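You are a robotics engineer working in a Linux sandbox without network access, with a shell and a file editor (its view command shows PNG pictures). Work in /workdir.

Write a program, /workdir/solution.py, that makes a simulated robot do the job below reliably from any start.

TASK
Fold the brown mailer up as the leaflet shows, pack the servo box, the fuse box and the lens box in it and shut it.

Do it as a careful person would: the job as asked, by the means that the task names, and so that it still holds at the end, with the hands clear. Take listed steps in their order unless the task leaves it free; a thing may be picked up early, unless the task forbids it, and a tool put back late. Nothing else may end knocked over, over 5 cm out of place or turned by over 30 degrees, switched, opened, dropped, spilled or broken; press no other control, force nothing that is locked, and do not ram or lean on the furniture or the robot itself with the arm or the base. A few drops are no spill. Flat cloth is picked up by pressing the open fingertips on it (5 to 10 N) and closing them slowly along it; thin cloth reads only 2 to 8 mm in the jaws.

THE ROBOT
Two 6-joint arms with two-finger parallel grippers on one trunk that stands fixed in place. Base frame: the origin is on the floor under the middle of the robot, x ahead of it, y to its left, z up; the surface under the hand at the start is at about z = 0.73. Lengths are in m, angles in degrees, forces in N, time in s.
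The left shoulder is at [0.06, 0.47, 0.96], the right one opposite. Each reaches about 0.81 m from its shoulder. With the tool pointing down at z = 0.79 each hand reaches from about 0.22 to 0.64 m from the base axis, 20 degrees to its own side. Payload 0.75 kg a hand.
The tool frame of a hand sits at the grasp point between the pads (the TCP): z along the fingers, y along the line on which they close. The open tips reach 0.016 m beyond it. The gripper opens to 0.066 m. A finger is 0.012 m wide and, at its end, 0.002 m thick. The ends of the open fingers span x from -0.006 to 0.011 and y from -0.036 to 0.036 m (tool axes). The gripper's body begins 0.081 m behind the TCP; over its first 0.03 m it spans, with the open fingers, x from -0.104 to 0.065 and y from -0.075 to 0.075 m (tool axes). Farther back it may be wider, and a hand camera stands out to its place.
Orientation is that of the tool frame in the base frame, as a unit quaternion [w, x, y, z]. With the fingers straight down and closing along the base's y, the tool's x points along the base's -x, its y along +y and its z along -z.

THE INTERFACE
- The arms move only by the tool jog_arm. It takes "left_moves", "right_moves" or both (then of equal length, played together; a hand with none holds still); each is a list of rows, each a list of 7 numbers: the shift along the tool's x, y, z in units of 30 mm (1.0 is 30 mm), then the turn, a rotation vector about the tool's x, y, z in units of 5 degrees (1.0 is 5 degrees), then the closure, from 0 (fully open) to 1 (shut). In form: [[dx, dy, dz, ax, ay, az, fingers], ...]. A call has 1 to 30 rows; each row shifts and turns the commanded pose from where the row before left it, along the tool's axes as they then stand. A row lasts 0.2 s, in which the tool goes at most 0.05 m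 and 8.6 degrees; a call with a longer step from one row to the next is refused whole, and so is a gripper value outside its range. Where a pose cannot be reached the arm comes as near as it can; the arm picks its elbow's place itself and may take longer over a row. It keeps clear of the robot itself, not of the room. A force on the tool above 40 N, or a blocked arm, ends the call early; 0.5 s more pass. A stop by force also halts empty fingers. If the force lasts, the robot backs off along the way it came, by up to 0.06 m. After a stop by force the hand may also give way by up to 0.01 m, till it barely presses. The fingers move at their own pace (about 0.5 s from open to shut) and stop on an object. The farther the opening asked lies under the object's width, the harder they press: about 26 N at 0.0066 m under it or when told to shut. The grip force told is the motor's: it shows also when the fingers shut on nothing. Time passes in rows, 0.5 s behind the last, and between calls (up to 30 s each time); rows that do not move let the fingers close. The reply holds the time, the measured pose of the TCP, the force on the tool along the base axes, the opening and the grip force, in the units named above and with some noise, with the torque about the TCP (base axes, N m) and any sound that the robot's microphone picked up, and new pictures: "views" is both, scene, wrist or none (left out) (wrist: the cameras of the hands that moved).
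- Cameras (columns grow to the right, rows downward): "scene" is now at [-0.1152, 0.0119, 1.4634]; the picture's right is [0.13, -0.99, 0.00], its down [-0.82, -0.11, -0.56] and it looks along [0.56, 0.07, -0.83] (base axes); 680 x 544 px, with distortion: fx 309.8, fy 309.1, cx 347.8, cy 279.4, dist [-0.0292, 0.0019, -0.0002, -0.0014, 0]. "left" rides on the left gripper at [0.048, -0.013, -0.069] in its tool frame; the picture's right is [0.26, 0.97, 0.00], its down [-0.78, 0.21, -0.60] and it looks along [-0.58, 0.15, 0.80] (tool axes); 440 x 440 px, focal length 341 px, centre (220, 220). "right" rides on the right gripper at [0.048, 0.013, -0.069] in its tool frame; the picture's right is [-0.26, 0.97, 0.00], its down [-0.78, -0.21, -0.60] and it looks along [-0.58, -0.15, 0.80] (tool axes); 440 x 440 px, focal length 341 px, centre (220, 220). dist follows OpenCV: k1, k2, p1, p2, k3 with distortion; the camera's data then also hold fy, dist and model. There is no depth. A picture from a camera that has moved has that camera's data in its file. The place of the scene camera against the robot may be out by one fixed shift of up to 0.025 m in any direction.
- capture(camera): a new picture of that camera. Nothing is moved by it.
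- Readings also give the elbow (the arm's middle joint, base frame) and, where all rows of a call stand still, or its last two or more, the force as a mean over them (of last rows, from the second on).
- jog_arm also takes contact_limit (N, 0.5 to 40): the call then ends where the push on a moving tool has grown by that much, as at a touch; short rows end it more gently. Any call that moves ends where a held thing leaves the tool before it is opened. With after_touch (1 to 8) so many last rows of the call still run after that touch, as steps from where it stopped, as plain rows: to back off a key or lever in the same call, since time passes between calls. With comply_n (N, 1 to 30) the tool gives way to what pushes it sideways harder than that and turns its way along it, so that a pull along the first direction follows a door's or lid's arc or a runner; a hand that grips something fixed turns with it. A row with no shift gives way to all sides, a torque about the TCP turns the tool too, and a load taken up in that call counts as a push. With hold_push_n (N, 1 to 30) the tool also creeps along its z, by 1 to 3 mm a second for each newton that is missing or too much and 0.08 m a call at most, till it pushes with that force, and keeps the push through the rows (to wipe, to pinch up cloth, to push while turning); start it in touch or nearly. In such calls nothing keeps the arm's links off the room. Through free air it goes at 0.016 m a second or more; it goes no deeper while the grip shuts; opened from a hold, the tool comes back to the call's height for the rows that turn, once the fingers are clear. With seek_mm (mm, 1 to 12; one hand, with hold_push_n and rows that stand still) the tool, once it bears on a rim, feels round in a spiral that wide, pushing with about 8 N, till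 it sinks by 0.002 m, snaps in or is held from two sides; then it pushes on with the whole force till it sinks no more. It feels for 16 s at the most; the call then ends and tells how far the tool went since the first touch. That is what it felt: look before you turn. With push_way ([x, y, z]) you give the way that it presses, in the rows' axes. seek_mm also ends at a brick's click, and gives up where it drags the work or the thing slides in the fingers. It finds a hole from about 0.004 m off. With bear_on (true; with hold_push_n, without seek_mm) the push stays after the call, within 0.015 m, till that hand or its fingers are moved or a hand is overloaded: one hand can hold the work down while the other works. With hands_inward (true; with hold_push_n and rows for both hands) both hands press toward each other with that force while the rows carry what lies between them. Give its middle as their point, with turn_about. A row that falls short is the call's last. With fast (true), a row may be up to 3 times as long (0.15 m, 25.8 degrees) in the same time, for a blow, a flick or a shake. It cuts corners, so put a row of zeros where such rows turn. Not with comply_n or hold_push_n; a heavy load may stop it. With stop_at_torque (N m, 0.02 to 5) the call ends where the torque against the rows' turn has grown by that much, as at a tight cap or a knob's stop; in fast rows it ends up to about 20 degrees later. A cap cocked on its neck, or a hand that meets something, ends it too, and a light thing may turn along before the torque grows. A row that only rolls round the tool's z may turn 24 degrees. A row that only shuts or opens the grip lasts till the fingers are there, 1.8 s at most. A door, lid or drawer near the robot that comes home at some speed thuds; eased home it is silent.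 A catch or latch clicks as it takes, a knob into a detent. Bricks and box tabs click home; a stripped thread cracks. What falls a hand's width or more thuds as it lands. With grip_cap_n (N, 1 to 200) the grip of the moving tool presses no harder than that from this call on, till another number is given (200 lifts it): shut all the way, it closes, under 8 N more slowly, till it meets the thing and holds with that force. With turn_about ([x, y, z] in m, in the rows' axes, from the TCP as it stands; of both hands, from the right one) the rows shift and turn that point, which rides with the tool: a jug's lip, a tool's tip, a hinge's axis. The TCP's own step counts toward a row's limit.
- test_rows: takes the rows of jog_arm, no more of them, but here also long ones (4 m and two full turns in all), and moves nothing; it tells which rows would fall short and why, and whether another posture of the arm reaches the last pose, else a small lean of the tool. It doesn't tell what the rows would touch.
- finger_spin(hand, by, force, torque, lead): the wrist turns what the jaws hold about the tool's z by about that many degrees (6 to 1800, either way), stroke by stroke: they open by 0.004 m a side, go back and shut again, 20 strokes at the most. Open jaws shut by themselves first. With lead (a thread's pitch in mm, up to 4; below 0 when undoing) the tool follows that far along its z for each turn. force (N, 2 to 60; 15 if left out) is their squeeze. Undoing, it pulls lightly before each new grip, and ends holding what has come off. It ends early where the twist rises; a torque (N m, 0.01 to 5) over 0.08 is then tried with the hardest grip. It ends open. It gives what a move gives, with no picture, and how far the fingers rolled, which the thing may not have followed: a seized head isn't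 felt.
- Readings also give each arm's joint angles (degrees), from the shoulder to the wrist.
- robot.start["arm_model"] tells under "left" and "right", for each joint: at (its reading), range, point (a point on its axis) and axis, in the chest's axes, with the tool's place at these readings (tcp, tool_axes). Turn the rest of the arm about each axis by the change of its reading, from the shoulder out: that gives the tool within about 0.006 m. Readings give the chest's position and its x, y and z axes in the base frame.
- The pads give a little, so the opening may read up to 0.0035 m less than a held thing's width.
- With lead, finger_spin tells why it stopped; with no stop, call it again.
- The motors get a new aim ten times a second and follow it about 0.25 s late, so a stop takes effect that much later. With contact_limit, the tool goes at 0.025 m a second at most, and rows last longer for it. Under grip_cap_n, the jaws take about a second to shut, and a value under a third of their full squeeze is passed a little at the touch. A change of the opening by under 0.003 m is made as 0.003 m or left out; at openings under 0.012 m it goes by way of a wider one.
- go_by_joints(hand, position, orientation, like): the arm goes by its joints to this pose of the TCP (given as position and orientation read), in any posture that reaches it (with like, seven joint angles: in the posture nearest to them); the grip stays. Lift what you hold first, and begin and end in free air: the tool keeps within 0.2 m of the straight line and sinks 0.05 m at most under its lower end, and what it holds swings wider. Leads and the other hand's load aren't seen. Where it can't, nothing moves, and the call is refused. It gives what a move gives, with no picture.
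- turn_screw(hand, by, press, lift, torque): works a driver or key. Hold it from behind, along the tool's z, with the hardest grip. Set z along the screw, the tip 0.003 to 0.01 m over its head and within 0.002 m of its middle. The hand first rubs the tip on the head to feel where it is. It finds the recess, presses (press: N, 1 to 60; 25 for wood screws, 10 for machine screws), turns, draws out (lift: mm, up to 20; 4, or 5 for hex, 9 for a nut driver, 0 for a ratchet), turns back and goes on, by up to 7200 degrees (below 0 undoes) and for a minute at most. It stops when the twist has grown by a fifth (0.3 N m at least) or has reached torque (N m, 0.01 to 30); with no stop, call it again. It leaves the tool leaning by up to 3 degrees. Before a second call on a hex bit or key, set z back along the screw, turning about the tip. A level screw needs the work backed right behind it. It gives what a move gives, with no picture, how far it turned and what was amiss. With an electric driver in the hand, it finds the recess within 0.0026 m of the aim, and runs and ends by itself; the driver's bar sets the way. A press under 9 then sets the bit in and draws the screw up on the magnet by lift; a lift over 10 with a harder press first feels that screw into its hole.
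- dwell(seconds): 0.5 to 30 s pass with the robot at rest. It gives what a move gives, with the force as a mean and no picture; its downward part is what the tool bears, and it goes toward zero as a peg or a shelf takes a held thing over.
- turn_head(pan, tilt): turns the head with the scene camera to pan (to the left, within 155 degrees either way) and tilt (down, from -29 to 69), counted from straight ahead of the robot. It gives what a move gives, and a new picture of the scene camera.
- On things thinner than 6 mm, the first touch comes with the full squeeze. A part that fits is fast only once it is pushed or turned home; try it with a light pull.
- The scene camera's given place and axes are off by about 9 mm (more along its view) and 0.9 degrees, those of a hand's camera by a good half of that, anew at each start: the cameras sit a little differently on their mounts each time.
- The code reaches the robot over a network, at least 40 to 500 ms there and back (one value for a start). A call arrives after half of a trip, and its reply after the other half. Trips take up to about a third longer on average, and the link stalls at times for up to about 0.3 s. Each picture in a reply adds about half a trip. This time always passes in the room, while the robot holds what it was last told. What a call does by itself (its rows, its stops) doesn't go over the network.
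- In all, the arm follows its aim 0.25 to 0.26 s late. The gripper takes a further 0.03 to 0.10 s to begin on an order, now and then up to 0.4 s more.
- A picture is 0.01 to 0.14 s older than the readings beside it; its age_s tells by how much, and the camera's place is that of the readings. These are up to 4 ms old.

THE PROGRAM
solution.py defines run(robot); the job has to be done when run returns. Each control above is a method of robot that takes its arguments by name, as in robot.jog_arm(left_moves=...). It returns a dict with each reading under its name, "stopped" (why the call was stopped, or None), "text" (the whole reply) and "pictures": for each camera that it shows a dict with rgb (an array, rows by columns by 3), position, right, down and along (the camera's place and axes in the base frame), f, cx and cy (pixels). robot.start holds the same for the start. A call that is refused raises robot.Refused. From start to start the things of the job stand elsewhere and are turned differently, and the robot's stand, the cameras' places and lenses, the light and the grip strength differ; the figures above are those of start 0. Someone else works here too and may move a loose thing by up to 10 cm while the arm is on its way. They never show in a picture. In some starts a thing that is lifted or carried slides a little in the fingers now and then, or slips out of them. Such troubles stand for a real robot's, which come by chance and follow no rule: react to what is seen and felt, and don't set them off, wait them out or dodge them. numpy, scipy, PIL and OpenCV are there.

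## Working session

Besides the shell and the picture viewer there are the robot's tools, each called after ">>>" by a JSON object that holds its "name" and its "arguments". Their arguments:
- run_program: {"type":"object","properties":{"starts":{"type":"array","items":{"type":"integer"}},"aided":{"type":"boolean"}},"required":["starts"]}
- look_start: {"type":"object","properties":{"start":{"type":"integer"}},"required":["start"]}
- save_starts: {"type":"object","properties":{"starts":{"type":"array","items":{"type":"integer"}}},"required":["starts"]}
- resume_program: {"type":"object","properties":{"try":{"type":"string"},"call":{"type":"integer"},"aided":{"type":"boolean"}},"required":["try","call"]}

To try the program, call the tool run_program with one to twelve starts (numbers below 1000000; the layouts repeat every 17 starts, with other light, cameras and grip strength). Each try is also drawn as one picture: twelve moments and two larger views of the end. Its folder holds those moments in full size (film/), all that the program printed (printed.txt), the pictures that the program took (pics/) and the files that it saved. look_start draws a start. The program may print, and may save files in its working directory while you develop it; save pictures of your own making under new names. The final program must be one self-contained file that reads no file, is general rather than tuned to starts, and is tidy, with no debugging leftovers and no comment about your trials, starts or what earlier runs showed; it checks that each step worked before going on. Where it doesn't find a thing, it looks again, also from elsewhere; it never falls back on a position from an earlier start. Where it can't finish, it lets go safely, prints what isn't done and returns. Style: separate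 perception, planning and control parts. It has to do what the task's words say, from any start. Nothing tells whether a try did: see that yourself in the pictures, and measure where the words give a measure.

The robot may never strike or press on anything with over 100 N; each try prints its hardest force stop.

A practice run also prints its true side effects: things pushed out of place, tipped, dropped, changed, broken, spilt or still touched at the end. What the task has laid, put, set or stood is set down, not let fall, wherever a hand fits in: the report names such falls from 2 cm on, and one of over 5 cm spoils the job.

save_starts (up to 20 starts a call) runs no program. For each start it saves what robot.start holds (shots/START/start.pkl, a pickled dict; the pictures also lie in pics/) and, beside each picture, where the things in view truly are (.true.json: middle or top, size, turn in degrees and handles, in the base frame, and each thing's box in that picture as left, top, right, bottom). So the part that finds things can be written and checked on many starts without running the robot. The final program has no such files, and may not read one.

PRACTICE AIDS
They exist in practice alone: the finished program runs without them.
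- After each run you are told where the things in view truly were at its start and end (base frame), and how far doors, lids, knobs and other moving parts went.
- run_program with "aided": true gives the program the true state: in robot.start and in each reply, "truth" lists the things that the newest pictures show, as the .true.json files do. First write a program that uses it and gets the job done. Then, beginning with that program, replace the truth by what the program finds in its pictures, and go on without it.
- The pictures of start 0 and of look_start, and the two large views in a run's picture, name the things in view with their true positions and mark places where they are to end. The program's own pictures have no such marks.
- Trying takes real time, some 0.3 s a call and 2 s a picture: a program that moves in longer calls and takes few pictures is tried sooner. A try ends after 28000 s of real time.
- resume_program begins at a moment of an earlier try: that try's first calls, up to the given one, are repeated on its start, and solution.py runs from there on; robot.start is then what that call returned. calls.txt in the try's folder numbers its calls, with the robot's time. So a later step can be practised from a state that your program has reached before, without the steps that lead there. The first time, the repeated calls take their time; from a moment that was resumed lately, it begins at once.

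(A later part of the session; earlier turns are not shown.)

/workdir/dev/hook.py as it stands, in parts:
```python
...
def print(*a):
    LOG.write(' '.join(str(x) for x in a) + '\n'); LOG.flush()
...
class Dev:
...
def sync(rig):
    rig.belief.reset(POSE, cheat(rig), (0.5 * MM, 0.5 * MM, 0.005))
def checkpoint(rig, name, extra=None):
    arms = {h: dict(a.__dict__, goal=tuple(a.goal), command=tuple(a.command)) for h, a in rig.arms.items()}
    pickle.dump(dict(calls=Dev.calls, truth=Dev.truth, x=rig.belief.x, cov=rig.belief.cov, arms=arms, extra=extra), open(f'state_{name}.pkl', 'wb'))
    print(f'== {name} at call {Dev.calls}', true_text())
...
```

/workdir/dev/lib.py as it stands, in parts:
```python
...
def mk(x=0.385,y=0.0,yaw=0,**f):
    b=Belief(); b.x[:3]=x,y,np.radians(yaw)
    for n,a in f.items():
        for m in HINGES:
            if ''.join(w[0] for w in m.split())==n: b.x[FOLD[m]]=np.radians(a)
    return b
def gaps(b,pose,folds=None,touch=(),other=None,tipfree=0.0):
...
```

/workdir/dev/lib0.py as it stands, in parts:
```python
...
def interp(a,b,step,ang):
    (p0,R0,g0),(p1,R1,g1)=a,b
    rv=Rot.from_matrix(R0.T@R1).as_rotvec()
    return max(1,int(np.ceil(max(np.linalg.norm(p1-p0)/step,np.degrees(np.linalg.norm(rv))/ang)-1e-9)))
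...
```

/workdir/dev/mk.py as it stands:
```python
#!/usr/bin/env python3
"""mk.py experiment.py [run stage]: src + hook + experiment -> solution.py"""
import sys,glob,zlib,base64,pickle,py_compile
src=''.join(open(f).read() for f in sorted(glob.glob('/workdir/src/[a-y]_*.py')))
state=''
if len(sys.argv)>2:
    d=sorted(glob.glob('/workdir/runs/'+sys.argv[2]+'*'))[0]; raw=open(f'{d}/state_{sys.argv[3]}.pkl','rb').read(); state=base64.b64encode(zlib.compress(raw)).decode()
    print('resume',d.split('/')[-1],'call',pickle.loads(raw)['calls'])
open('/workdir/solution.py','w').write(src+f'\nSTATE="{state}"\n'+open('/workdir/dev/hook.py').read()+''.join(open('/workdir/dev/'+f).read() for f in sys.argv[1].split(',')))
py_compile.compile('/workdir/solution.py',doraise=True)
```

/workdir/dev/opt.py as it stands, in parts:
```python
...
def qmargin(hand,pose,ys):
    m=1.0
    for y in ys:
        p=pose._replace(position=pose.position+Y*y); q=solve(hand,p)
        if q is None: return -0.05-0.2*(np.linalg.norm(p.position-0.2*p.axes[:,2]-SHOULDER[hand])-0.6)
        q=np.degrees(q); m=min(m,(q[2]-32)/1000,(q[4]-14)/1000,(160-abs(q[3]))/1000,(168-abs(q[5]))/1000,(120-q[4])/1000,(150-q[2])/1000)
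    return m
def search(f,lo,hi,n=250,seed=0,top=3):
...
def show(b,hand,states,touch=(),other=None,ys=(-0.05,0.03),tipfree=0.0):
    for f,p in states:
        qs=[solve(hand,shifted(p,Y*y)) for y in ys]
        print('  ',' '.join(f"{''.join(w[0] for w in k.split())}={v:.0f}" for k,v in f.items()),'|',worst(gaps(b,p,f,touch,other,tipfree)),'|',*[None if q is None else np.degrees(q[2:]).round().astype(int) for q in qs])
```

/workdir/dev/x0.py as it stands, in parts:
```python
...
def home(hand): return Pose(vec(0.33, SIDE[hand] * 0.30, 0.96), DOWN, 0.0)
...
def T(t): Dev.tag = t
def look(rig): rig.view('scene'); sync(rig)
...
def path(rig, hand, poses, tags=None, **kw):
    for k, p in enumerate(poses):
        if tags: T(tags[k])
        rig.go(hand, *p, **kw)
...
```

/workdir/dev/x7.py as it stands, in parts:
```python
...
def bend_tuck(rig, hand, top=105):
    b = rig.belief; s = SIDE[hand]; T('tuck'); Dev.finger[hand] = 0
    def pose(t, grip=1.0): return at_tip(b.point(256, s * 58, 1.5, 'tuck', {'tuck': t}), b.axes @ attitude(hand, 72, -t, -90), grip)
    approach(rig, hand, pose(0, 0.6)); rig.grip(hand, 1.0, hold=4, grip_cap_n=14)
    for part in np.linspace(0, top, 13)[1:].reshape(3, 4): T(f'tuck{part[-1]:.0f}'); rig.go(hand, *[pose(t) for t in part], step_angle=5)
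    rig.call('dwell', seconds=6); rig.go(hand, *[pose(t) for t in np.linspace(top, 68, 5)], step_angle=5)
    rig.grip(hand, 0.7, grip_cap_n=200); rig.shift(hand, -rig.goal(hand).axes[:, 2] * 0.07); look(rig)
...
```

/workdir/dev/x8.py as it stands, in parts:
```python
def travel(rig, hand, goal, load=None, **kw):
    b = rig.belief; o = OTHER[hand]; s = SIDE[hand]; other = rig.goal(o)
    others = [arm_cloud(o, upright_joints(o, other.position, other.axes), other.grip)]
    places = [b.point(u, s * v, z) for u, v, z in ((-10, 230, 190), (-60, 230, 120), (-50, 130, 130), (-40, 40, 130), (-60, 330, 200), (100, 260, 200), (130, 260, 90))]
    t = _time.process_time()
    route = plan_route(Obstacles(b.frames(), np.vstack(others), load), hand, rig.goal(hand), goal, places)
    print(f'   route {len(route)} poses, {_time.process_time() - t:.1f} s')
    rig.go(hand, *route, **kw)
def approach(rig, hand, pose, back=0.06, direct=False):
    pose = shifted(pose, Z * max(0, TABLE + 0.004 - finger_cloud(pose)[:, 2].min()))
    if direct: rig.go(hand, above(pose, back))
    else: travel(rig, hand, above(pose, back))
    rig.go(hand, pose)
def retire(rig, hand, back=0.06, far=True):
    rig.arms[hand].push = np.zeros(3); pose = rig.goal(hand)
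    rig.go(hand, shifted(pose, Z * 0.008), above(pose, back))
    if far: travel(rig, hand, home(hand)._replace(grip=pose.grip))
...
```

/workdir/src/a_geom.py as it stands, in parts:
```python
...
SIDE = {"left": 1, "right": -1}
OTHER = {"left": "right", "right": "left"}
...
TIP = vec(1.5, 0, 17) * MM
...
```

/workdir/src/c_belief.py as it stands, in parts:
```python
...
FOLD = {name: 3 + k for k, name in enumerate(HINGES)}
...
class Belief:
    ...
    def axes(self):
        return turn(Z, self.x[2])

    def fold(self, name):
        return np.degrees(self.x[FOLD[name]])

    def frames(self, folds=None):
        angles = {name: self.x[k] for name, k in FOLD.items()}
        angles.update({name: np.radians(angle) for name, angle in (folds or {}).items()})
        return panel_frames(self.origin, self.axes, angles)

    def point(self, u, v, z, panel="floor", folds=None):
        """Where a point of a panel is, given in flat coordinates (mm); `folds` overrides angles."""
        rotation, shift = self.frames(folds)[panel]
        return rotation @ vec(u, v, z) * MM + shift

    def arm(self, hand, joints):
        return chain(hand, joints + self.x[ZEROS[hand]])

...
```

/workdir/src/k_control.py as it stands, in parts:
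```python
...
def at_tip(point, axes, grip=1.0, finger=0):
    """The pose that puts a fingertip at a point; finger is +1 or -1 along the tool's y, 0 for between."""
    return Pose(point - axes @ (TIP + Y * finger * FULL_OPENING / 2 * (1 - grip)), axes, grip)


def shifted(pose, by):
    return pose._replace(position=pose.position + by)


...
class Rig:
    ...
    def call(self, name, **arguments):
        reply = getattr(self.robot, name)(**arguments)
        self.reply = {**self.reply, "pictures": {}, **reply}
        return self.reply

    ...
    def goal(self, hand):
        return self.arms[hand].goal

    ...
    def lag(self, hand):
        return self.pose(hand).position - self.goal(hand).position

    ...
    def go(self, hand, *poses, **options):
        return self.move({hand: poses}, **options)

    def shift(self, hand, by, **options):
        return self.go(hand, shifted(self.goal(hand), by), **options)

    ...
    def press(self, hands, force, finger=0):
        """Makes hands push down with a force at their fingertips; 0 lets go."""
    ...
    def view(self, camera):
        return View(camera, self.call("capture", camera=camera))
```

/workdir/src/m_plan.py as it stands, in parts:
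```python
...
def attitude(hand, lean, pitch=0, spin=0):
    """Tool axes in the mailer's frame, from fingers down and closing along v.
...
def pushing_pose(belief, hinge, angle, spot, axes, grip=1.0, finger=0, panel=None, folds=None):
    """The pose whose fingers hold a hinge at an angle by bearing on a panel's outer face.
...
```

```bash
cd /workdir; bash dev/L 0 9999 170
```

```text
/workdir/runs/070_start4
   route 6 poses, 0.1 s
#298 pick r:100,-255,46 e-1,-2,-2 F-6,-4,1 w66.0/0 M390,27,11 lw=-1 lo=90 lt=95 li=85 ro=90 rt=92 ri=88
#299 pick r:100,-255,24 e-0,-2,-3 F-5,-4,2 w66.0/0 M390,27,11 lw=-1 lo=90 lt=95 li=85 ro=90 rt=92 ri=88
#300 pick r:102,-252,6 e1,-2,-1 F-4,-4,2 w66.0/0 M390,27,11 lw=-1 lo=90 lt=95 li=85 ro=90 rt=92 ri=88
#301 pick r:104,-250,6 e2,1,-1 F-1,-2,1 w35.2/13 M390,27,11 lw=-1 lo=90 lt=95 li=85 ro=90 rt=92 ri=88
#302 pick r:100,-251,34 e-1,-0,-3 F7,6,-4 w35.2/13 M390,27,11 lw=-1 lo=90 lt=95 li=85 ro=90 rt=92 ri=88
   route 9 poses, 0.4 s
#303 carry r:-29,-30,84 e-1,2,-3 F-3,-7,2 w35.2/13 M390,27,11 f=90 b=90 lo=90 lt=95 li=85 ro=90 rt=92 ri=88
#304 lower r:8,-34,14 e1,1,-2 F-4,-7,2 w35.2/12 M390,27,11 f=90 b=90 lw=-1 lo=90 lt=95 li=85 ro=90 rt=92 ri=88
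#305 lower r:8,-33,9 e1,1,-1 F-5,-7,3 w35.2/12 M390,27,11 f=90 b=90 lw=-1 lo=90 lt=95 li=85 ro=90 rt=92 ri=88
#306 lower r:10,-33,9 e3,1,-1 F-3,-4,4 w41.2/0 M390,27,11 f=90 b=90 lw=-1 lo=90 lt=95 li=85 ro=90 rt=92 ri=88
#307 lower r:-28,-33,85 e1,-1,-3 F4,8,-3 w41.2/0 M390,27,11 f=90 b=90 lo=90 lt=95 li=85 ro=90 rt=92 ri=88
#308 lower M390,27,11 f=90 b=90 lfe=90 lt=95 li=85 ro=90 rt=92 ri=88 right
servo [  5.8 -35.5   0. ] 1.650266118138786
   route 25 poses, 0.2 s
#309 lower r:-55,-221,175 e47,102,-39 F5,6,-1 w66.0/0 M390,27,11 f=91 lfe=90 lw=-1 lo=90 lt=95 li=85 ro=90 rt=92 ri=88
#310 lower r:-126,-307,211 e-1,1,-2 F6,3,0 w66.0/0 M390,27,11 f=90 b=90 lfe=90 lw=-1 lo=90 lt=95 li=85
   route 11 poses, 0.1 s
#311 pick l:-31,328,47 e-1,-2,-0 F1,-2,2 w65.6/0 M390,27,11 f=91 lfe=90 lw=-1 lo=90 lt=95 li=85 rt=92
#312 pick l:-30,330,27 e0,0,-0 F0,-1,3 w65.6/0 M390,27,11 f=91 lfe=90 lw=-1 lo=90 lt=95 li=85 rt=92
#313 pick l:-30,330,7 e0,1,0 F-2,4,4 w65.6/0 M390,27,11 f=91 lfe=90 lw=-1 lo=90 lt=95 li=85 rt=92
#314 pick l:-30,329,7 e1,-0,-0 F-4,4,3 w49.2/13 M390,27,11 f=91 lfe=90 lw=-1 lo=90 lt=95 li=85 rt=92
#315 pick l:-31,329,37 e-0,-0,0 F4,-3,-5 w49.2/12 M390,27,11 f=91 lfe=90 lw=-1 lo=90 lt=95 li=85 rt=92
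   route 11 poses, 0.4 s
#316 carry l:-8,24,88 e1,-1,0 F-4,8,1 w49.2/12 M390,27,11 f=90 b=90 lfe=90 lw=-1 lo=90 lt=95 li=85 rt=92 ri=88
#317 lower l:26,26,16 e1,0,-0 F-5,7,3 w49.2/13 M390,27,11 f=90 b=90 lfe=90 lw=-1 lo=90 lt=95 li=85 ro=90 rt=92 ri=88
#318 lower l:27,24,11 e2,-1,1 F-4,6,4 w49.2/12 M390,27,11 f=90 b=90 lfe=90 lw=-1 lo=90 lt=95 li=85 ro=90 rt=92 ri=88
#319 lower l:27,26,11 e2,-0,1 F-2,4,1 w55.2/0 M390,27,11 f=90 b=90 lfe=90 lw=-1 lo=90 lt=95 li=85 ro=90 rt=92 ri=88
#320 lower l:-9,24,87 e-1,-1,-0 F4,-6,-2 w55.2/0 M390,27,11 f=90 b=90 lfe=90 lw=-1 lo=90 lt=95 li=85 rt=92 ri=88
#321 lower M390,27,11 f=90 b=90 lfe=90 lw=-1 lo=90 lt=95 li=85 rt=92 ri=88 left
fuse [26.4 26.7  0. ] -90.34973388186121
   route 11 poses, 0.2 s
#322 pick l:66,263,47 e0,-0,0 F0,-1,3 w66.0/0 M390,27,11 f=90 b=90 lfe=90 lw=-1 lo=90 lt=95 li=85
#323 pick l:66,263,27 e0,-0,-0 F1,-1,3 w66.0/0 M390,27,11 f=90 b=90 lfe=90 lw=-1 lo=90 lt=95 li=85
#324 pick l:65,264,7 e-0,-0,-0 F0,-1,2 w66.0/0 M390,27,11 f=90 b=90 lfe=90 lw=-1 lo=90 lt=95 li=85
#325 pick l:66,265,6 e-0,1,-1 F1,-2,5 w43.2/12 M390,27,11 f=90 b=90 lfe=90 lw=-1 lo=90 lt=95 li=85
#326 pick l:66,264,38 e1,0,1 F-0,1,-5 w43.2/12 M390,27,11 f=90 b=90 lfe=90 lw=-1 lo=90 lt=95 li=85
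   route 11 poses, 0.2 s
#327 carry l:-25,25,95 e1,0,0 F-4,8,0 w43.2/13 M390,27,11 f=90 b=90 lfe=90 lw=-1 lo=90 lt=95 li=85 rt=92 ri=88
#328 lower l:-20,27,15 e-1,2,-1 F-5,7,2 w43.2/13 M390,27,11 f=90 b=90 lfe=90 lo=90 lt=95 li=85 rfe=90 ro=90 rt=92 ri=88
#329 lower l:-20,27,10 e-0,1,-0 F-6,7,4 w43.2/12 M390,27,11 f=90 b=90 lfe=90 lo=90 lt=95 li=85 rfe=90 ro=90 rt=92 ri=88
#330 lower l:-20,26,10 e0,1,-0 F2,-3,-1 w49.2/0 M390,27,11 f=90 b=90 lfe=90 lo=90 lt=95 li=85 rfe=90 ro=90 rt=92 ri=88
#331 lower l:-26,24,95 e1,-1,0 F1,-1,-3 w49.2/0 M390,27,11 f=90 b=90 lfe=90 lw=-1 lo=90 lt=95 li=85 rt=92 ri=88
#332 lower M390,27,11 f=90 b=90 lfe=90 lw=-1 lo=90 lt=95 li=85 rt=92 ri=88 left
lens [-19.1  28.6   0. ] 89.65026611813879
   route 29 poses, 0.9 s
#333 lower l:-15,209,171 e4,-73,-42 F3,-3,-2 w66.0/0 M390,27,11 f=90 b=90 lfe=90 lw=-1 lo=90 lt=95 li=85
#334 lower l:-8,280,214 e-1,0,1 F5,-3,-1 w66.0/0 M390,27,11 f=91 lfe=90 lw=-1 lo=90 lt=95 li=85 rt=92
#335 lower M390,27,11 f=91 lfe=90 lw=-1 lo=90 lt=95 li=85 rt=92 scene
== P at call 335 M390,27,11 f=91 lfe=90 lw=-1 lo=90 lt=95 li=85 rt=92
   route 13 poses, 0.1 s
#336 hold l:-1,130,136 e-1,-1,0 F2,-1,4 w0.0/26 M390,27,11 f=90 b=90 lfe=90 lw=-1 lo=90 lt=95 li=85 rt=92
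#337 hold l:-1,89,74 e-1,-0,0 F-4,3,2 w0.0/26 M390,27,11 f=90 b=90 lfe=90 lw=-1 lo=90 lt=95 li=85 rt=92 ri=88
#338 hold l:1,88,64 e0,-1,1 F-3,3,3 w0.0/26 M390,27,11 f=90 b=90 lfe=90 lw=-1 lo=90 lt=95 li=85 rt=92 ri=88
#339 hold l:3,90,63 e2,1,-1 F1,-2,13 w0.0/26 M390,27,11 f=90 b=90 lfe=90 lw=-1 lo=90 lt=95 li=85 rt=92 ri=88
#340 hold l:3,90,62 e2,1,-1 F-1,-0,31 w0.0/26 M390,27,11 f=90 b=90 lfe=90 lw=-1 lo=90 lt=95 li=85 rt=92 ri=88
   route 14 poses, 0.1 s
#341 tuck r:60,-115,237 e-0,-0,-2 F-8,-3,1 w26.0/0 M390,27,11,t1 f=90 b=90 lfe=90 lw=-1 lo=90 lt=95 li=85 rt=92
#342 tuck r:59,-56,200 e-1,2,-1 F-7,-4,2 w26.0/0 M390,27,11,t1 f=90 b=90 lfe=90 lw=-1 lo=90 lt=95 li=85 rt=92
#343 tuck r:60,-56,200 e-0,2,-1 F-6,-4,2 w2.2/14 M391,27,11,t1 f=90 b=90 t=1 lfe=90 lw=-1 lo=90 lt=95 li=85 rt=92
#344 tuck35 r:41,-56,197 e-2,2,1 F6,4,-2 w3.6/15 M391,27,11,t1 f=90 b=90 l=3 t=26 lfe=90 lw=-1 lo=90 lt=95 li=85 rt=92
#345 tuck70 r:30,-56,183 e-1,1,1 F1,-1,4 w2.8/13 M391,27,12 f=90 b=90 l=2 t=64 lfe=90 lw=-1 lo=90 lt=95 li=85 rt=92
#346 tuck105 r:29,-57,164 e-1,1,1 F-5,-3,5 w2.2/13 M391,27,12 f=90 b=90 l=2 t=102 lfe=90 lw=-1 lo=90 lt=95 li=85 rt=92
#347 tuck105 M391,28,12 f=90 b=90 t=103 lfe=90 lw=-1 lo=90 lt=95 li=85 rt=92
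#348 tuck105 r:31,-57,181 e-0,1,-1 F-0,0,0 w2.2/12 M391,28,12 f=90 b=90 t=67 lfe=90 lw=-1 lo=90 lt=95 li=85 rt=92
#349 tuck105 r:32,-57,182 e0,1,-1 F1,1,-3 w20.4/0 M391,28,12 f=90 b=90 t=60 lfe=90 lw=-1 lo=90 lt=95 li=85 rt=92
#350 tuck105 r:13,-124,189 e1,1,-1 F5,4,-5 w20.4/0 M391,28,12 f=90 b=90 t=60 lfe=90 lw=-1 lo=90 lt=95 li=85 rt=92
#351 tuck105 M391,28,12 f=90 b=90 t=60 lfe=90 lw=-1 lo=90 lt=95 li=85 rt=92 scene
== TU at call 351 M391,28,12 f=90 b=90 t=60 lfe=90 lw=-1 lo=90 lt=95 li=85 rt=92
   route 11 poses, 0.2 s
#352 push r:81,-167,153 e0,0,-2 F1,1,3 w0.0/24 M391,28,12 f=90 b=90 t=60 lfe=90 lw=-1 lo=90 lt=95 li=85 rt=92
#353 push r:81,-118,98 e-1,0,-2 F-7,-4,2 w0.0/24 M391,28,12 f=91 b=90 lfe=90 lw=-1 lo=90 lt=95 li=85 ro=90 rt=92 ri=88
#354 push73 r:17,-87,99 e-9,7,-1 F8,2,-1 w0.0/24 M391,28,733,11,t1 f=90 lfe=90 lw=-1 lo=90 lt=94 li=85 rfe=90 rw=82 ro=90 rt=92 ri=88
#355 push148 r:52,-79,98 e22,-18,-2 F-3,-11,3 w0.0/24 M391,28,735,12,t2 f=90 lfe=90 lw=-1 lo=90 lt=94 li=85 rfe=90 rw=93 ro=90 rt=92 ri=88
#356 push148 M397,29,738,14,t4 f=91 lfe=90 lw=-1 lo=90 lt=94 li=85 rfe=90 rw=99 ro=90 rt=92 ri=88
#357 back r:31,-111,98 e-0,-0,-2 F-6,-3,2 w0.0/25 M397,29,737,14,t3 f=90 lfe=90 lw=-1 lo=90 lt=94 li=85 rfe=90 rw=58 ro=90 rt=92 ri=88
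#358 back r:24,-160,151 e-0,-0,-2 F6,4,-4 w0.0/24 M397,29,736,14,t3 f=90 b=90 lfe=90 lw=-1 lo=90 lt=94 li=85 rw=58 ro=90 rt=92
   route 13 poses, 0.1 s
#359 back r:-129,-309,211 e-0,-1,-2 F6,2,-0 w0.0/24 M397,29,736,14,t3 f=90 b=90 t=60 lfe=90 lw=-1 lo=90 lt=94 li=85 rt=92 ri=88
#360 back M397,29,736,14,t3 f=90 b=90 t=60 lfe=90 lw=-1 lo=90 lt=94 li=85 rt=92 ri=88 scene
#361 back l:0,130,127 e1,-1,1 F4,-4,-4 w0.0/26 M398,30,14 f=90 b=90 t=60 lfe=90 lw=-1 lo=90 lt=94 li=85 rw=58 rt=92
   route 14 poses, 0.1 s
#362 back l:-3,279,215 e-1,-1,2 F1,2,-3 w0.0/26 M398,30,14 f=91 t=60 lfe=90 lw=-1 lo=90 lt=94 li=85 rw=58 rt=92
   route 9 poses, 0.1 s
#363 hold r:-0,-131,134 e-0,0,-2 F-6,-2,1 w0.0/24 M398,30,14 f=90 b=90 t=60 lw=-1 lt=94 rfe=90 rw=58 ro=90 rt=92 ri=88
#364 hold r:-1,-89,72 e-1,0,-2 F-5,-4,3 w0.0/25 M399,31,15 f=90 b=90 t=60 lt=94 li=85 rfe=90 rw=59 ro=90 rt=92 ri=88
#365 hold r:1,-88,63 e-0,2,-1 F-6,-4,3 w0.0/24 M400,31,16 f=90 b=90 t=60 lt=94 li=85 rfe=90 rw=58 ro=90 rt=92 ri=88
#366 hold r:2,-89,62 e1,1,-1 F-0,1,15 w0.0/24 M400,31,16 f=90 b=90 t=60 lt=94 li=85 rfe=90 rw=57 ro=90 rt=92 ri=88
#367 hold r:3,-90,62 e2,1,-1 F1,1,32 w0.0/24 M400,31,16 f=90 b=90 t=60 lt=94 li=85 rfe=90 rw=57 ro=90 rt=92 ri=88
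   route 14 poses, 0.1 s
#368 push l:89,165,154 e-1,0,-0 F0,0,3 w0.0/26 M400,31,16,t1 f=90 b=90 t=60 lw=-1 lt=94 rfe=90 rw=57 ro=90 rt=92 ri=88
#369 push l:86,115,100 e-3,-1,0 F-5,2,3 w0.0/26 M400,31,16,t1 f=90 b=90 lw=-1 lo=90 lt=94 li=85 rfe=90 rw=57 ro=90 rt=92 ri=88
#370 push67 l:20,94,104 e-6,-7,4 F4,-0,0 w0.0/26 M399,31,734,16,t2 f=90 lfe=90 lw=69 lo=90 lt=94 li=85 rfe=90 rw=60 ro=90 rt=92 ri=88
#371 push148 l:42,60,103 e5,5,2 F-7,7,5 w0.0/26 M401,30,745,16,t8 f=90 l=-3 lfe=90 lw=119 lo=90 lt=94 li=85 rfe=90 rw=68 ro=90 rt=92 ri=88
#372 push148 M406,33,752,15,t13 f=90 b=88 lfe=90 lw=94 lo=90 lt=94 li=85 rfe=90 rw=64 ro=90 rt=92 ri=88
#373 back l:32,110,102 e-1,-1,2 F3,-4,-5 w0.0/26 M405,34,751,15,t12 f=90 lfe=90 lw=67 lo=90 lt=94 li=85 rfe=90 rw=63 ro=90 rt=92 ri=88
#374 back l:24,159,155 e-1,-1,1 F4,-3,-3 w0.0/26 M405,34,751,15,t13 f=90 b=88 l=-4 lw=67 lo=90 lt=94 rfe=90 rw=64 ro=90 rt=92 ri=88
   route 19 poses, 0.2 s
#375 back l:3,278,214 e-2,-0,1 F-0,1,-4 w0.0/25 M405,34,756,15,t15 f=90 b=88 t=60 lt=94 li=85 rfe=90 rw=68 ro=90 rt=92 ri=88
#376 back M405,34,756,15,t15 f=90 b=88 t=60 lt=94 li=85 rfe=90 rw=68 ro=90 rt=92 ri=88 scene
== W at call 376 M405,34,756,15,t15 f=90 b=88 t=60 lt=94 li=85 rfe=90 rw=68 ro=90 rt=92 ri=88
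Traceback (most recent call last):
  File "solution.py", line 888, in run
    try: main(rig, extra)
         ~~~~^^^^^^^^^^^^
  File "solution.py", line 1188, in main
    hold_down(rig, 'right'); wing(rig, 'left'); checkpoint(rig, 'W'); close(rig, 'left'); retire(rig, 'right'); rig.call('dwell', seconds=10); look(rig)
                                                                      ~~~~~^^^^^^^^^^^^^
  File "solution.py", line 1138, in close
    T('close'); approach(rig, hand, shifted(at(0)[0], -0.01 * at(0)[1])); arm.pusher = TIP
                ~~~~~~~~^^^^^^^^^^^^^^^^^^^^^^^^^^^^^^^^^^^^^^^^^^^^^^^^
  File "solution.py", line 1162, in approach
    else: travel(rig, hand, above(pose, back))
          ~~~~~~^^^^^^^^^^^^^^^^^^^^^^^^^^^^^^
  File "solution.py", line 1156, in travel
    route = plan_route(Obstacles(b.frames(), np.vstack(others), load), hand, rig.goal(hand), goal, places)
  File "solution.py", line 784, in plan_route
    raise Failure(f"the {hand} arm cannot reach {np.round(goal.position, 3)}")
<run_path>.Failure: the left arm cannot reach [0.5 0.  1. ]
```

View /workdir/runs/070_start4/film.png

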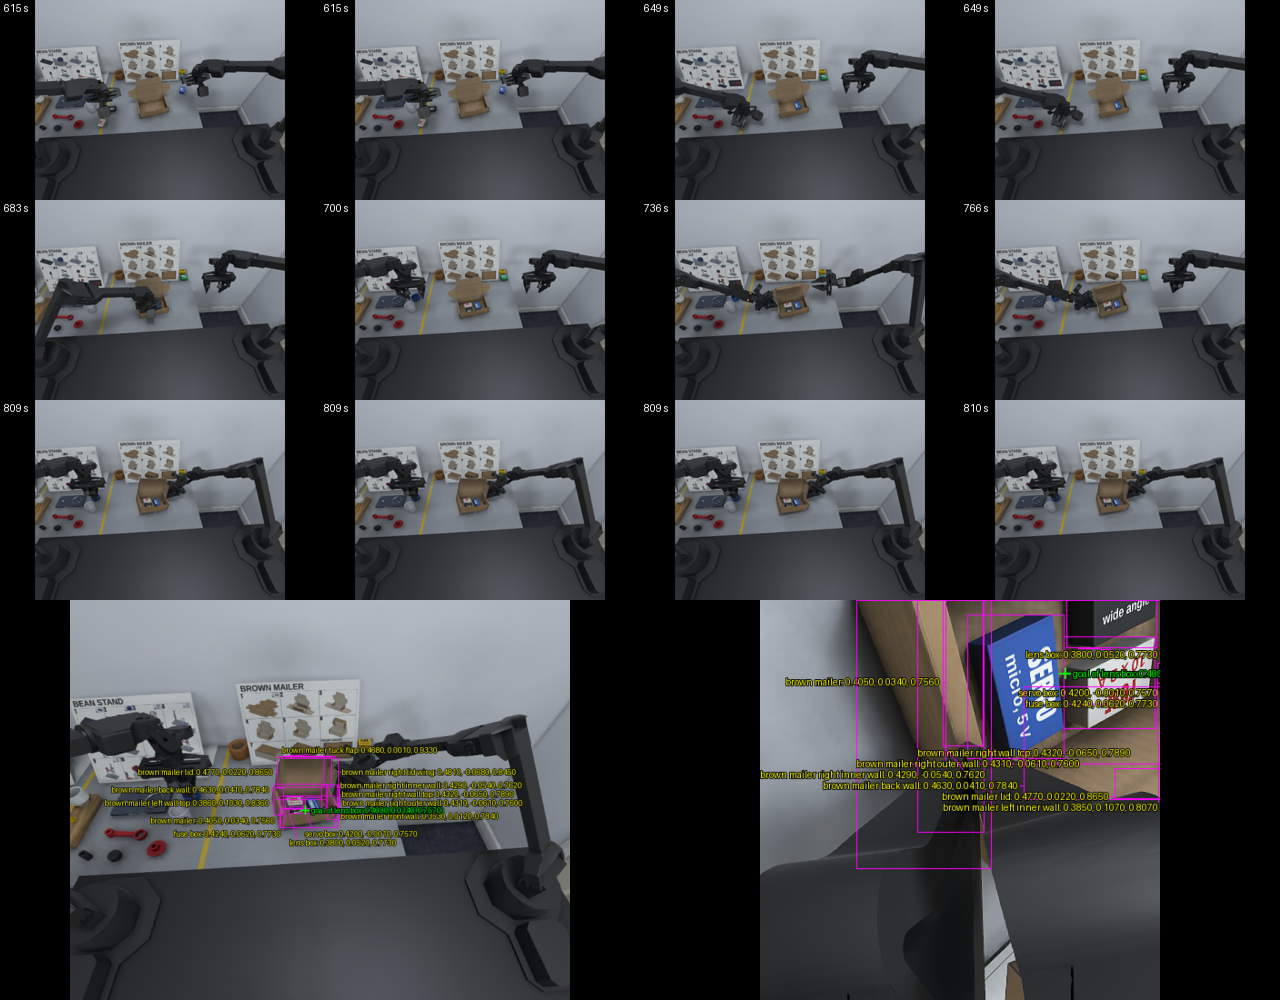

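```bash
cd /workdir; cat > dev/x9.py <<'EOF'
def hold_inside(rig, hand, u, v, force=15):
    b = rig.belief; T('hold'); Dev.finger[hand] = 0
    pose = at_tip(b.point(u, v, 23), b.axes @ attitude(hand, 8, -26, 180))
    travel(rig, hand, shifted(pose, -pose.axes[:, 2] * 0.07)); rig.go(hand, shifted(pose, Z * 0.008)); rig.go(hand, shifted(pose, -rig.lag(hand) * (1, 1, 0)), step=0.004); rig.press([hand], force); sync(rig)
def let_go(rig, hand):
    rig.arms[hand].push = np.zeros(3); rig.shift(hand, Z * 0.005); rig.shift(hand, -rig.goal(hand).axes[:, 2] * 0.07)
def wing_pose(b, hand, a):
    s = SIDE[hand]; w = np.interp(a, (0, 100, 120, 140, 160, 175), (52, 48, 41, 30, 19, 9))
    return pushing_pose(b, hand + ' wing', a, (172, s * 120), b.axes @ attitude(hand, 70, 0, -90), 1 - w / 66, s)
def wing(rig, hand):
    b = rig.belief; s = SIDE[hand]; arm = rig.arms[hand]; Dev.finger[hand] = s; T('wing'); a0 = b.fold(hand + ' wing')
    normal = lambda a: b.frames({hand + ' wing': a})[hand + ' wing'][0][:, 2]
    approach(rig, hand, shifted(wing_pose(b, hand, a0), -0.01 * normal(a0)), back=0.04); arm.pusher = TIP + Y * s * 0.025
    for a in (30, 60, 90, 115, 140):
        T(f'wing{a}'); arm.push = 3 * normal(a - 10) * ((0.3, 1, 0) if a > 120 else 1); rig.go(hand, *[wing_pose(b, hand, x) for x in np.linspace(a0, a, 5)[1:]], step=0.006); a0 = a
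    T('pinch'); arm.push = np.zeros(3); rig.go(hand, wing_pose(b, hand, 160), wing_pose(b, hand, 175)._replace(grip=1.0), hold=4, grip_cap_n=9); rig.call('dwell', seconds=10)
    T('open'); rig.go(hand, *[wing_pose(b, hand, x) for x in (160, 140, 120, 100, 80)], step=0.008, grip_cap_n=200); rig.shift(hand, -rig.goal(hand).axes[:, 2] * 0.04); rig.view(hand); sync(rig)
def main(rig, extra):
    hold_inside(rig, 'left', 22, 25); bend_tuck(rig, 'right'); checkpoint(rig, 'TU'); wing(rig, 'right'); travel(rig, 'right', home('right')); let_go(rig, 'left'); travel(rig, 'left', home('left')); look(rig)
    hold_inside(rig, 'right', 15, -35); wing(rig, 'left'); travel(rig, 'left', home('left')); let_go(rig, 'right'); travel(rig, 'right', home('right')); look(rig); checkpoint(rig, 'W')
EOF
cat > /tmp/t.py <<'EOF'
import sys; sys.path.insert(0,'/workdir/dev')
from opt import *
exec(open('/workdir/dev/x9.py').read())
b=mk(0.39,0.0,0,f=90,b=90,t=60,lo=90,lt=92,li=88,ro=90,rt=92,ri=88,lfe=90,rfe=90,lbe=90,rbe=90)
b.x[FOLD['left top']]=b.x[FOLD['right top']]=np.radians(92)
anc=at_tip(b.point(22,25,23),attitude('left',8,-26,180))
show(b,'left',[({},anc),({'left wing':95},anc),({},shifted(anc,-anc.axes[:,2]*0.07))])
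for a in (0,30,60,90,115,140,160,175):
    p=wing_pose(b,'right',a); show(b,'right',[({'right wing':a},p)],touch=('right wing',),other=anc,ys=(-0.07,0.085)); print('      ',(p.position+p.axes@(TIP-Y*0.033*(1-p.grip))-b.origin)*1000)
EOF
python3 /tmp/t.py
```

```text
    | lid=11 floor=17 left wing=22 | [ 69  28  42 103] [92 34 30 98]
   lw=95 | left wing=4 lid=11 floor=17 | [ 69  28  42 103] [92 34 30 98]
    | tuck=1 front=39 left inner=39 | [ 76  27  46 102] [ 98  31  35 100]
   rw=0 | lid=37 left wing=39 tuck=39 | [100  84  68  42] [85 93 56 52]
       [  67.333 -120.     117.   ]
   rw=30 | lid=37 right top=39 left wing=39 | [107  87  67  38] [92 97 55 47]
       [  40.813 -116.822  117.   ]
   rw=60 | lid=27 tuck=39 back=39 | [110  89  66  36] [ 94 100  53  46]
       [  25.605 -104.488  117.   ]
   rw=90 | lid=10 tuck=39 left wing=39 | [111  92  64  36] [ 93 102  51  46]
       [ 18.5   -85.552 117.   ]
   rw=115 | lid=5 tuck=30 right outer=39 | [110  94  63  37] [ 90 102  50  48]
       [ 20.64  -68.986 117.   ]
   rw=140 | lid=2 tuck=21 hand=35 | [108  95  62  38] [ 87 101  49  50]
       [ 29.915 -54.702 117.   ]
   rw=160 | lid=2 tuck=17 right wing=35 | [106  95  61  39] [ 84 100  48  52]
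       [ 41.434 -47.045 117.   ]
   rw=175 | lid=3 tuck=15 right wing=33 | [104  94  61  40] [82 99 48 53]
       [ 51.516 -44.291 117.   ]
```

```bash
cd /workdir; sed -i "s/hold_inside(rig, 'left', 22, 25)/hold_inside(rig, 'left', 17, 25)/; s/hold_inside(rig, 'right', 15, -35)/hold_inside(rig, 'right', 3, -33)/; s/-pose.axes\[:, 2\] \* 0.07)); rig.go/-pose.axes[:, 2] * 0.055)); rig.go/; s/rig.shift(hand, Z \* 0.005); rig.shift(hand, -rig.goal(hand).axes\[:, 2\] \* 0.07)/rig.shift(hand, Z * 0.005); rig.shift(hand, -rig.goal(hand).axes[:, 2] * 0.05)/" dev/x9.py; python3 dev/mk.py x0.py,x7.py,x8.py,x9.py 070 P
```

```text
resume 070_start4 call 335
```

>>> {"name": "resume_program", "arguments": {"try": "070_start4", "call": 335, "aided": true}}

```text
start 4: the program ran to its end; ended at 863 s after 60 calls; force stops 0; side effects: none; picture: runs/071_start4/film.png
truly, at the start (base frame, m): brown mailer middle [0.306, 0.06, 0.731], turned -89.0 degrees; servo box middle [0.438, -0.231, 0.739], turned -18.0 degrees; brown mailer inside top [0.31, 0.06, 0.733], turned -89.0 degrees; fuse box middle [0.296, 0.344, 0.739], turned -11.0 degrees; lens box middle [0.403, 0.298, 0.739], turned 87.0 degrees; brown mailer right outer wall middle [0.307, -0.063, 0.731], turned to -0.0 degrees (shut 90.0, open 0.0); brown mailer right wall top middle [0.307, -0.096, 0.731], turned to 0.0 degrees (shut 90.0, open 0.0); brown mailer right back ear middle [0.392, -0.054, 0.731], turned to 0.0 degrees (shut 90.0, open 0.0); brown mailer right inner wall middle [0.308, -0.129, 0.731], turned to 0.0 degrees (shut 90.0, open 0.0); brown mailer left back ear middle [0.39, 0.175, 0.731], turned to 0.0 degrees (shut 90.0, open 0.0); brown mailer right front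 ear middle [0.222, -0.056, 0.731], turned to -0.0 degrees (shut 90.0, open 0.0); brown mailer left inner wall middle [0.304, 0.248, 0.731], turned to 0.0 degrees (shut 90.0, open 0.0); brown mailer left wall top middle [0.305, 0.215, 0.731], turned to 0.0 degrees (shut 90.0, open 0.0); brown mailer right lid wing middle [0.478, -0.043, 0.731], turned to 0.0 degrees (shut 90.0, open 0.0); brown mailer back wall middle [0.392, 0.06, 0.731], turned to -0.0 degrees (shut 90.0, open 0.0); brown mailer left outer wall middle [0.305, 0.183, 0.731], turned to -0.0 degrees (shut 90.0, open 0.0)
truly, at the end (base frame, m): brown mailer middle [0.391, 0.026, 0.731], turned -78.0 degrees; servo box middle [0.403, -0.011, 0.742], turned 14.0 degrees; brown mailer inside top [0.395, 0.026, 0.733], turned -78.0 degrees; fuse box middle [0.409, 0.059, 0.742], turned -79.0 degrees; lens box middle [0.366, 0.049, 0.742], turned 102.0 degrees; brown mailer left lid wing middle [0.413, 0.109, 0.847], turned to 103.0 degrees (shut 90.0, open 0.0); measuring glass middle [0.405, 0.43, 0.763], turned -70.0 degrees; brown mailer left wall top middle [0.373, 0.114, 0.79], turned to 93.5 degrees (shut 90.0, open 0.0); brown mailer left outer wall middle [0.372, 0.117, 0.761], turned to 89.5 degrees (shut 90.0, open 0.0); brown mailer left inner wall middle [0.374, 0.11, 0.761], turned to 85.8 degrees (shut 90.0, open 0.0); brown mailer tuck flap middle [0.429, 0.033, 0.914], turned to 59.7 degrees (shut 90.0, open 0.0); brown mailer right wall top middle [0.409, -0.063, 0.79], turned to 91.4 degrees (shut 90.0, open 0.0); hopper cover middle [0.3, 0.495, 0.742], turned -90.0 degrees; brown mailer right lid wing middle [0.444, -0.044, 0.847], turned to 99.6 degrees (shut 90.0, open 0.0); brown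 mailer lid middle [0.449, 0.037, 0.845], turned to -1.2 degrees (shut 90.0, open 0.0); brown mailer right outer wall middle [0.41, -0.066, 0.761], turned to 89.5 degrees (shut 90.0, open 0.0)
truly, parts that move: brown mailer right outer wall turns from 90 (shut) to 0 (open) degrees: -0 at the start, -0 to 89.5 on the way, 89.5 at the end; brown mailer right wall top turns from 90 (shut) to 0 (open) degrees: 0 at the start, 0 to 91.5 on the way, 91.4 at the end; brown mailer right back ear turns from 90 (shut) to 0 (open) degrees: 0 at the start, 0 to 0 on the way, 0 at the end; brown mailer right inner wall turns from 90 (shut) to 0 (open) degrees: 0 at the start, 0 to 87.9 on the way, 87.9 at the end; brown mailer left back ear turns from 90 (shut) to 0 (open) degrees: 0 at the start, 0 to 0 on the way, 0 at the end; brown mailer right front ear turns from 90 (shut) to 0 (open) degrees: -0 at the start, -0 to -0 on the way, -0 at the end; brown mailer left inner wall turns from 90 (shut) to 0 (open) degrees: 0 at the start, 0 to 85.8 on the way, 85.8 at the end; brown mailer left wall top turns from 90 (shut) to 0 (open) degrees: 0 at the start, 0 to 94.9 on the way, 93.5 at the end
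```

```bash
cd /workdir; bash dev/L 0 9999 170 | sed -E 's/ (lo|lt|li|ro|rt|ri|lfe|rfe|f|b)=[89][0-9]//g' | grep -v route
```

```text
/workdir/runs/071_start4
#336 hold l:2,105,145 e-3,70,74 F-4,6,1 w0.0/25 M390,27,11 lw=-1
#337 hold l:-6,33,74 e1,1,2 F-4,6,2 w0.0/26 M390,27,11 lw=-1
#338 hold l:17,25,32 e0,0,1 F-4,6,3 w0.0/26 M390,27,11 lw=-1
#339 hold l:18,24,24 e1,-0,1 F-3,6,4 w0.0/26 M390,27,11 lw=-1
#340 hold l:17,24,24 e1,-0,1 F2,-3,9 w0.0/26 M390,27,11 lw=-1
#341 hold l:18,24,24 e1,0,1 F4,-4,16 w0.0/26 M390,27,11 lw=-1
#342 tuck r:60,-115,238 e0,0,-2 F-8,-3,1 w26.0/0 M390,27,11 lw=-1
#343 tuck r:60,-57,199 e-0,1,-2 F-6,-5,2 w26.0/0 M390,27,11 lw=-1
#344 tuck r:62,-56,199 e1,2,-2 F-1,-2,2 w2.2/14 M390,27,11 l=-2 t=2 lw=-1
#345 tuck35 r:41,-56,196 e-1,2,0 F5,2,-3 w3.6/15 M390,27,11 l=2 t=25 lw=-1
#346 tuck70 r:29,-55,182 e-2,2,0 F1,-1,5 w2.8/12 M390,27,11 l=2 t=66 lw=-1
#347 tuck105 r:29,-56,164 e-2,2,1 F-6,-2,6 w2.2/13 M390,27,11 t=103 lw=-1
#348 tuck105 M390,27,11 t=104 lw=-1
#349 tuck105 r:30,-56,181 e-2,2,-1 F-0,1,0 w2.2/12 M390,27,11 t=68 lw=-1
#350 tuck105 r:32,-57,182 e0,1,-1 F-1,0,-5 w20.4/0 M390,27,11 t=60 lw=-1
#351 tuck105 r:12,-124,189 e1,0,-2 F5,4,-4 w20.4/0 M390,27,11 lw=-1
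#352 tuck105 M390,27,11 lw=-1 scene
== TU at call 352 M390,27,11 lw=-1
#353 wing r:71,-159,147 e-1,0,-4 F-1,-1,2 w52.2/0 M390,27,11 lw=-1
#354 wing r:71,-120,116 e-1,1,-1 F-8,-4,4 w52.2/0 M390,27,11 lw=-1
#355 wing30 r:35,-112,113 e-6,4,-4 F12,3,-6 w52.0/0 M390,27,11 l=8 lw=-1 rw=28
#356 wing60 r:22,-101,115 e-4,3,-2 F10,2,-5 w48.8/0 M390,27,11 l=7 lw=-1 rw=58
#357 wing90 r:12,-78,115 e-7,7,-2 F0,-2,-2 w49.0/0 M390,27,11 t=60 rw=99
#358 wing115 r:18,-64,116 e-3,5,-1 F-6,-7,3 w43.2/0 M390,27,11 t=60 rw=117
   near r:rw=4
#359 wing140 r:31,-51,115 e0,4,-2 F-2,-4,3 w29.6/0 M390,27,11 t=60 rw=141
   near r:rw=-0
#360 pinch r:53,-45,113 e1,-1,-4 F-7,-5,3 w7.8/6 M390,27,11 t=60 rw=172
#361 pinch M390,27,11 t=60 rw=172
   near r:rw=-0
#362 open r:19,-92,113 e-1,-0,-4 F7,5,-6 w48.0/0 M389,27,11 lw=-1 rw=103
#363 open r:19,-131,127 e-1,-1,-3 F7,4,-5 w48.0/0 M389,27,11 lw=-1 rw=103
#364 open M389,27,11 lw=-1 rw=103 right
#365 open r:-129,-342,211 e-1,-1,-2 F5,3,1 w66.0/0 M389,27,11 lw=-1 rw=103
#366 open l:17,24,29 e0,-1,1 F-0,-2,-3 w0.0/26 M389,27,11 lw=-1 rw=103
   near l:t=4
#367 open l:-5,31,73 e-0,-1,1 F4,-6,-3 w0.0/26 M389,27,11 t=60 lw=-1 rw=103
   near l:t=4
#368 open l:1,241,179 e13,-39,-34 F0,-0,-4 w65.6/0 M389,27,11 t=60 lw=-1 rw=103
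#369 open l:-10,280,214 e-2,-0,1 F0,0,-4 w65.6/0 M389,27,11 t=60 lw=-1 rw=103
#370 open M389,27,11 t=60 lw=-1 rw=103 scene
#371 hold r:-52,-226,155 e7,-183,84 F-3,-6,0 w0.0/22 M389,27,11 t=60 lw=-1 rw=103
#372 hold r:-24,-44,67 e-2,-4,-5 F-4,-6,1 w0.0/23 M389,27,11 t=60 rw=103
   near r:rw=-1
#373 hold r:2,-34,30 e-0,-1,-1 F-5,-6,3 w0.0/22 M391,26,11 t=60 rw=102
   near r:rw=-1
#374 hold r:4,-32,23 e1,1,0 F-5,-6,5 w0.0/22 M391,26,12 t=60 rw=102
   near r:rw=-1
#375 hold r:4,-32,23 e0,0,-0 F2,5,8 w0.0/22 M391,26,12 t=60 rw=101
   near r:rw=-1
#376 hold r:4,-32,23 e1,0,-0 F3,7,14 w0.0/23 M391,26,12 t=60 rw=101
#377 wing l:39,157,157 e-36,-14,10 F-0,-0,3 w51.6/0 M391,26,11 lw=-1 rw=100
#378 wing l:78,157,151 e-1,0,0 F-1,0,3 w51.6/0 M391,26,11 lw=-1 rw=100
#379 wing l:76,119,118 e-2,-1,2 F-5,2,3 w51.6/0 M391,26,11 lw=-1 rw=100
#380 wing30 l:36,115,118 e-4,-3,1 F9,0,-7 w51.2/0 M391,26,12 l=8 lw=21 rw=100
#381 wing60 l:19,101,120 e-4,-4,2 F6,1,-5 w51.2/0 M391,26,12 l=8 lw=57 rw=100
#382 wing90 l:12,82,120 e-6,-5,3 F-5,5,4 w48.2/0 M391,26,12 lw=93 rw=100
#383 wing115 l:19,66,120 e-1,-3,2 F-5,5,3 w42.6/0 M391,26,12 lw=114 rw=100
   near l:lw=4
#384 wing140 l:29,54,119 e-1,-0,2 F-5,5,2 w30.4/0 M391,26,12 t=60 lw=136 rw=100
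   near l:lw=-1
#385 pinch l:52,44,118 e-1,-0,1 F-5,3,4 w7.0/21 M391,26,12 t=60 lw=172 rw=100
#386 pinch M391,26,12 t=60 lw=172 rw=100
   near l:lw=-1
#387 open l:19,91,119 e-1,-2,2 F5,-3,-6 w47.8/0 M391,25,12 lw=103 rw=100
#388 open l:20,129,133 e0,-1,2 F4,-2,-6 w47.8/0 M391,25,12 lw=103 rw=100
#389 open M391,25,12 lw=103 rw=100 left
#390 open l:0,314,215 e-1,-0,2 F1,0,-4 w65.8/0 M391,25,12 lw=103 rw=100
   near r:rw=2
#391 open r:3,-32,26 e1,-1,-2 F0,0,-4 w0.0/23 M391,26,12 lw=103 rw=100
   near r:rw=2
#392 open r:-20,-38,69 e0,-0,-3 F4,6,-4 w0.0/23 M391,26,12 t=60 lw=103 rw=100
#393 open r:-62,-232,158 e43,87,-56 F2,5,-2 w66.0/0 M391,26,12 t=60 lw=103 rw=100
#394 open r:-129,-305,212 e-2,0,-1 F4,5,0 w66.0/0 M391,26,12 t=60 lw=103 rw=100
#395 open M391,26,12 t=60 lw=103 rw=100 scene
== W at call 395 M391,26,12 t=60 lw=103 rw=100
```

```bash
cd /workdir; cat > /tmp/t.py <<'EOF'
import sys; sys.path.insert(0,'/workdir/dev')
from opt import *
b=mk(0.39,0.0,0,f=90,b=90,t=60,lo=90,lt=92,li=88,ro=90,rt=92,ri=88,lfe=90,rfe=90,lbe=90,rbe=90,lw=103,rw=103)
b.x[FOLD['left top']]=b.x[FOLD['right top']]=np.radians(92)
K=[(0,60),(8,85),(30,105),(52,116),(62,114),(72,104)]
for hand in SIDE:
  s=SIDE[hand]; o=OTHER[hand]
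  anc=at_tip(b.point(0,-s*89,63),attitude(o,45,0,0))
  def states(p):
    out=[]
    for l,t in K:
        x=(l+t-60)/116; att=p[:3]*(1-x)+x*p[3:6]
        out.append(({'lid':l,'tuck':t},pushing_pose(b,'tuck',t,(256,-s*20),attitude(hand,*att),folds={'lid':l})))
    return out
  def ev(p):
    m=[]
    for f,pose in states(p):
        q=qmargin(hand,pose,(-0.07,0.085))
        if q<0: return q-0.02
        tip=pose.position+pose.axes@TIP; n=b.frames(f)['tuck'][0][:,2]
        m+=[q,(pose.axes[:,2]@n-0.45)*0.06,min(gaps(b,pose,f,('tuck',),anc,0.01).values())]
    return min(m)
  for sc,p in search(ev,[0,-20,-120,0,-70,-120],[60,40,120,60,-10,120],n=150,top=2):
    print(hand,round(sc*1000),p.round())
  show(b,hand,states(p),('tuck',),anc,(-0.07,0.085),0.01)
EOF
timeout 550 python3 /tmp/t.py
```

```text
left 12 [ 34.  -5. 112.   1. -49.   2.]
left 12 [ 30. -11. -67.   1. -49.  -4.]
   l=0 t=60 | lid=30 left inner=39 front=39 | [  48  -12   56 -115] [ 91 -24  42 -92]
   l=8 t=85 | lid=26 left inner=39 front=39 | [  55    8   52 -109] [ 98   2  33 -97]
   l=30 t=105 | lid=20 front=39 left inner=40 | [  58   35   55 -109] [ 105   46   35 -120]
   l=52 t=116 | lid=15 front=38 right wing=39 | [  54   50   64 -104] [ 105   66   46 -127]
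   l=62 t=114 | lid=14 front=22 right wing=39 | [  52   53   66 -103] [ 104   69   50 -128]
   l=72 t=104 | front=12 lid=14 plate=33 | [  52   53   66 -105] [ 104   70   49 -131]
right 12 [ 38.  -4. 112.   4. -47.  -2.]
right 12 [ 39.  -3. -48.   2. -51.  23.]
   l=0 t=60 | lid=27 tuck=31 right inner=39 | [90 41 45 61] [47 26 54 88]
   l=8 t=85 | lid=25 right outer=39 front=39 | [97 15 32 61] [54  2 48 81]
   l=30 t=105 | lid=21 front=39 right inner=39 | [104 -44  30  94] [ 57 -32  51  82]
   l=52 t=116 | lid=15 front=38 left wing=43 | [103 -69  46 102] [ 50 -51  64  77]
   l=62 t=114 | lid=13 front=20 plate=38 | [101 -72  51 102] [ 46 -55  67  75]
   l=72 t=104 | front=12 lid=13 plate=25 | [102 -73  51 106] [ 47 -55  67  77]
```

```bash
cd /workdir; cat > dev/xa.py <<'EOF'
def hold_down(rig, hand, force=25):
    b = rig.belief; T('hold'); Dev.finger[hand] = 0; s = SIDE[hand]
    pose = at_tip(b.point(0, s * 89, 63.5), b.axes @ attitude(hand, 45, 0, 0))
    approach(rig, hand, shifted(pose, Z * 0.01)); rig.go(hand, shifted(pose, -rig.lag(hand) * (1, 1, 0)), step=0.004); rig.press([hand], 10)
    rig.arms[hand].push = -Z * force - b.axes @ Y * s * 3; rig.go(hand, rig.goal(hand), hold=1); sync(rig)
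def close(rig, hand):
    b = rig.belief; s = SIDE[hand]; arm = rig.arms[hand]; Dev.finger[hand] = 0; t0 = b.fold('tuck'); l0 = b.fold('lid')
    keys = np.array([(l0, t0), (8, 85), (28, 105), (48, 116), (62, 114), (72, 104)], float)
    def at(x):
        l, t = [np.interp(x, range(len(keys)), c) for c in keys.T]; k = np.clip((l + t - 60) / 116, 0, 1); fr = b.frames({'lid': l, 'tuck': t})
        return pushing_pose(b, 'tuck', t, (256, -s * 20), b.axes @ attitude(hand, 35 - 32 * k, -5 - 44 * k, 0), folds={'lid': l}), fr['tuck'][0][:, 2], fr['lid'][0][:, 0]
    T('close'); approach(rig, hand, shifted(at(0)[0], -0.008 * at(0)[1]), back=0.02); arm.pusher = TIP
    for x in np.arange(0.5, len(keys) - 0.99, 0.5):
        T(f'close{x}'); arm.push = -at(x)[2] * 5; rig.go(hand, at(x - 0.25)[0], at(x)[0], step=0.008)
    rig.call('dwell', seconds=4)
    arm.push = np.zeros(3); rig.shift(hand, -at(x)[1] * 0.012 + Z * 0.008, step=0.005); rig.shift(hand, Z * 0.06); look(rig); checkpoint(rig, 'C1')
    def down(l): return pushing_pose(b, 'lid', l, (205, 0), b.axes @ attitude(hand, 10, -10, 0))
    T('shut'); l0 = b.fold('lid'); rig.go(hand, shifted(down(l0), Z * 0.025), down(l0))
    for l in (80, 86, 91): arm.push = -Z * 3; rig.go(hand, down(l), step=0.005)
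    rig.press([hand], 8); rig.call('dwell', seconds=10); retire(rig, hand); look(rig)
def main(rig, extra):
    hold_down(rig, 'right'); close(rig, 'left'); retire(rig, 'right'); rig.call('dwell', seconds=30); look(rig); checkpoint(rig, 'Z')
EOF
python3 dev/mk.py x0.py,x7.py,x8.py,xa.py 071 W
```

```text
resume 071_start4 call 395
```

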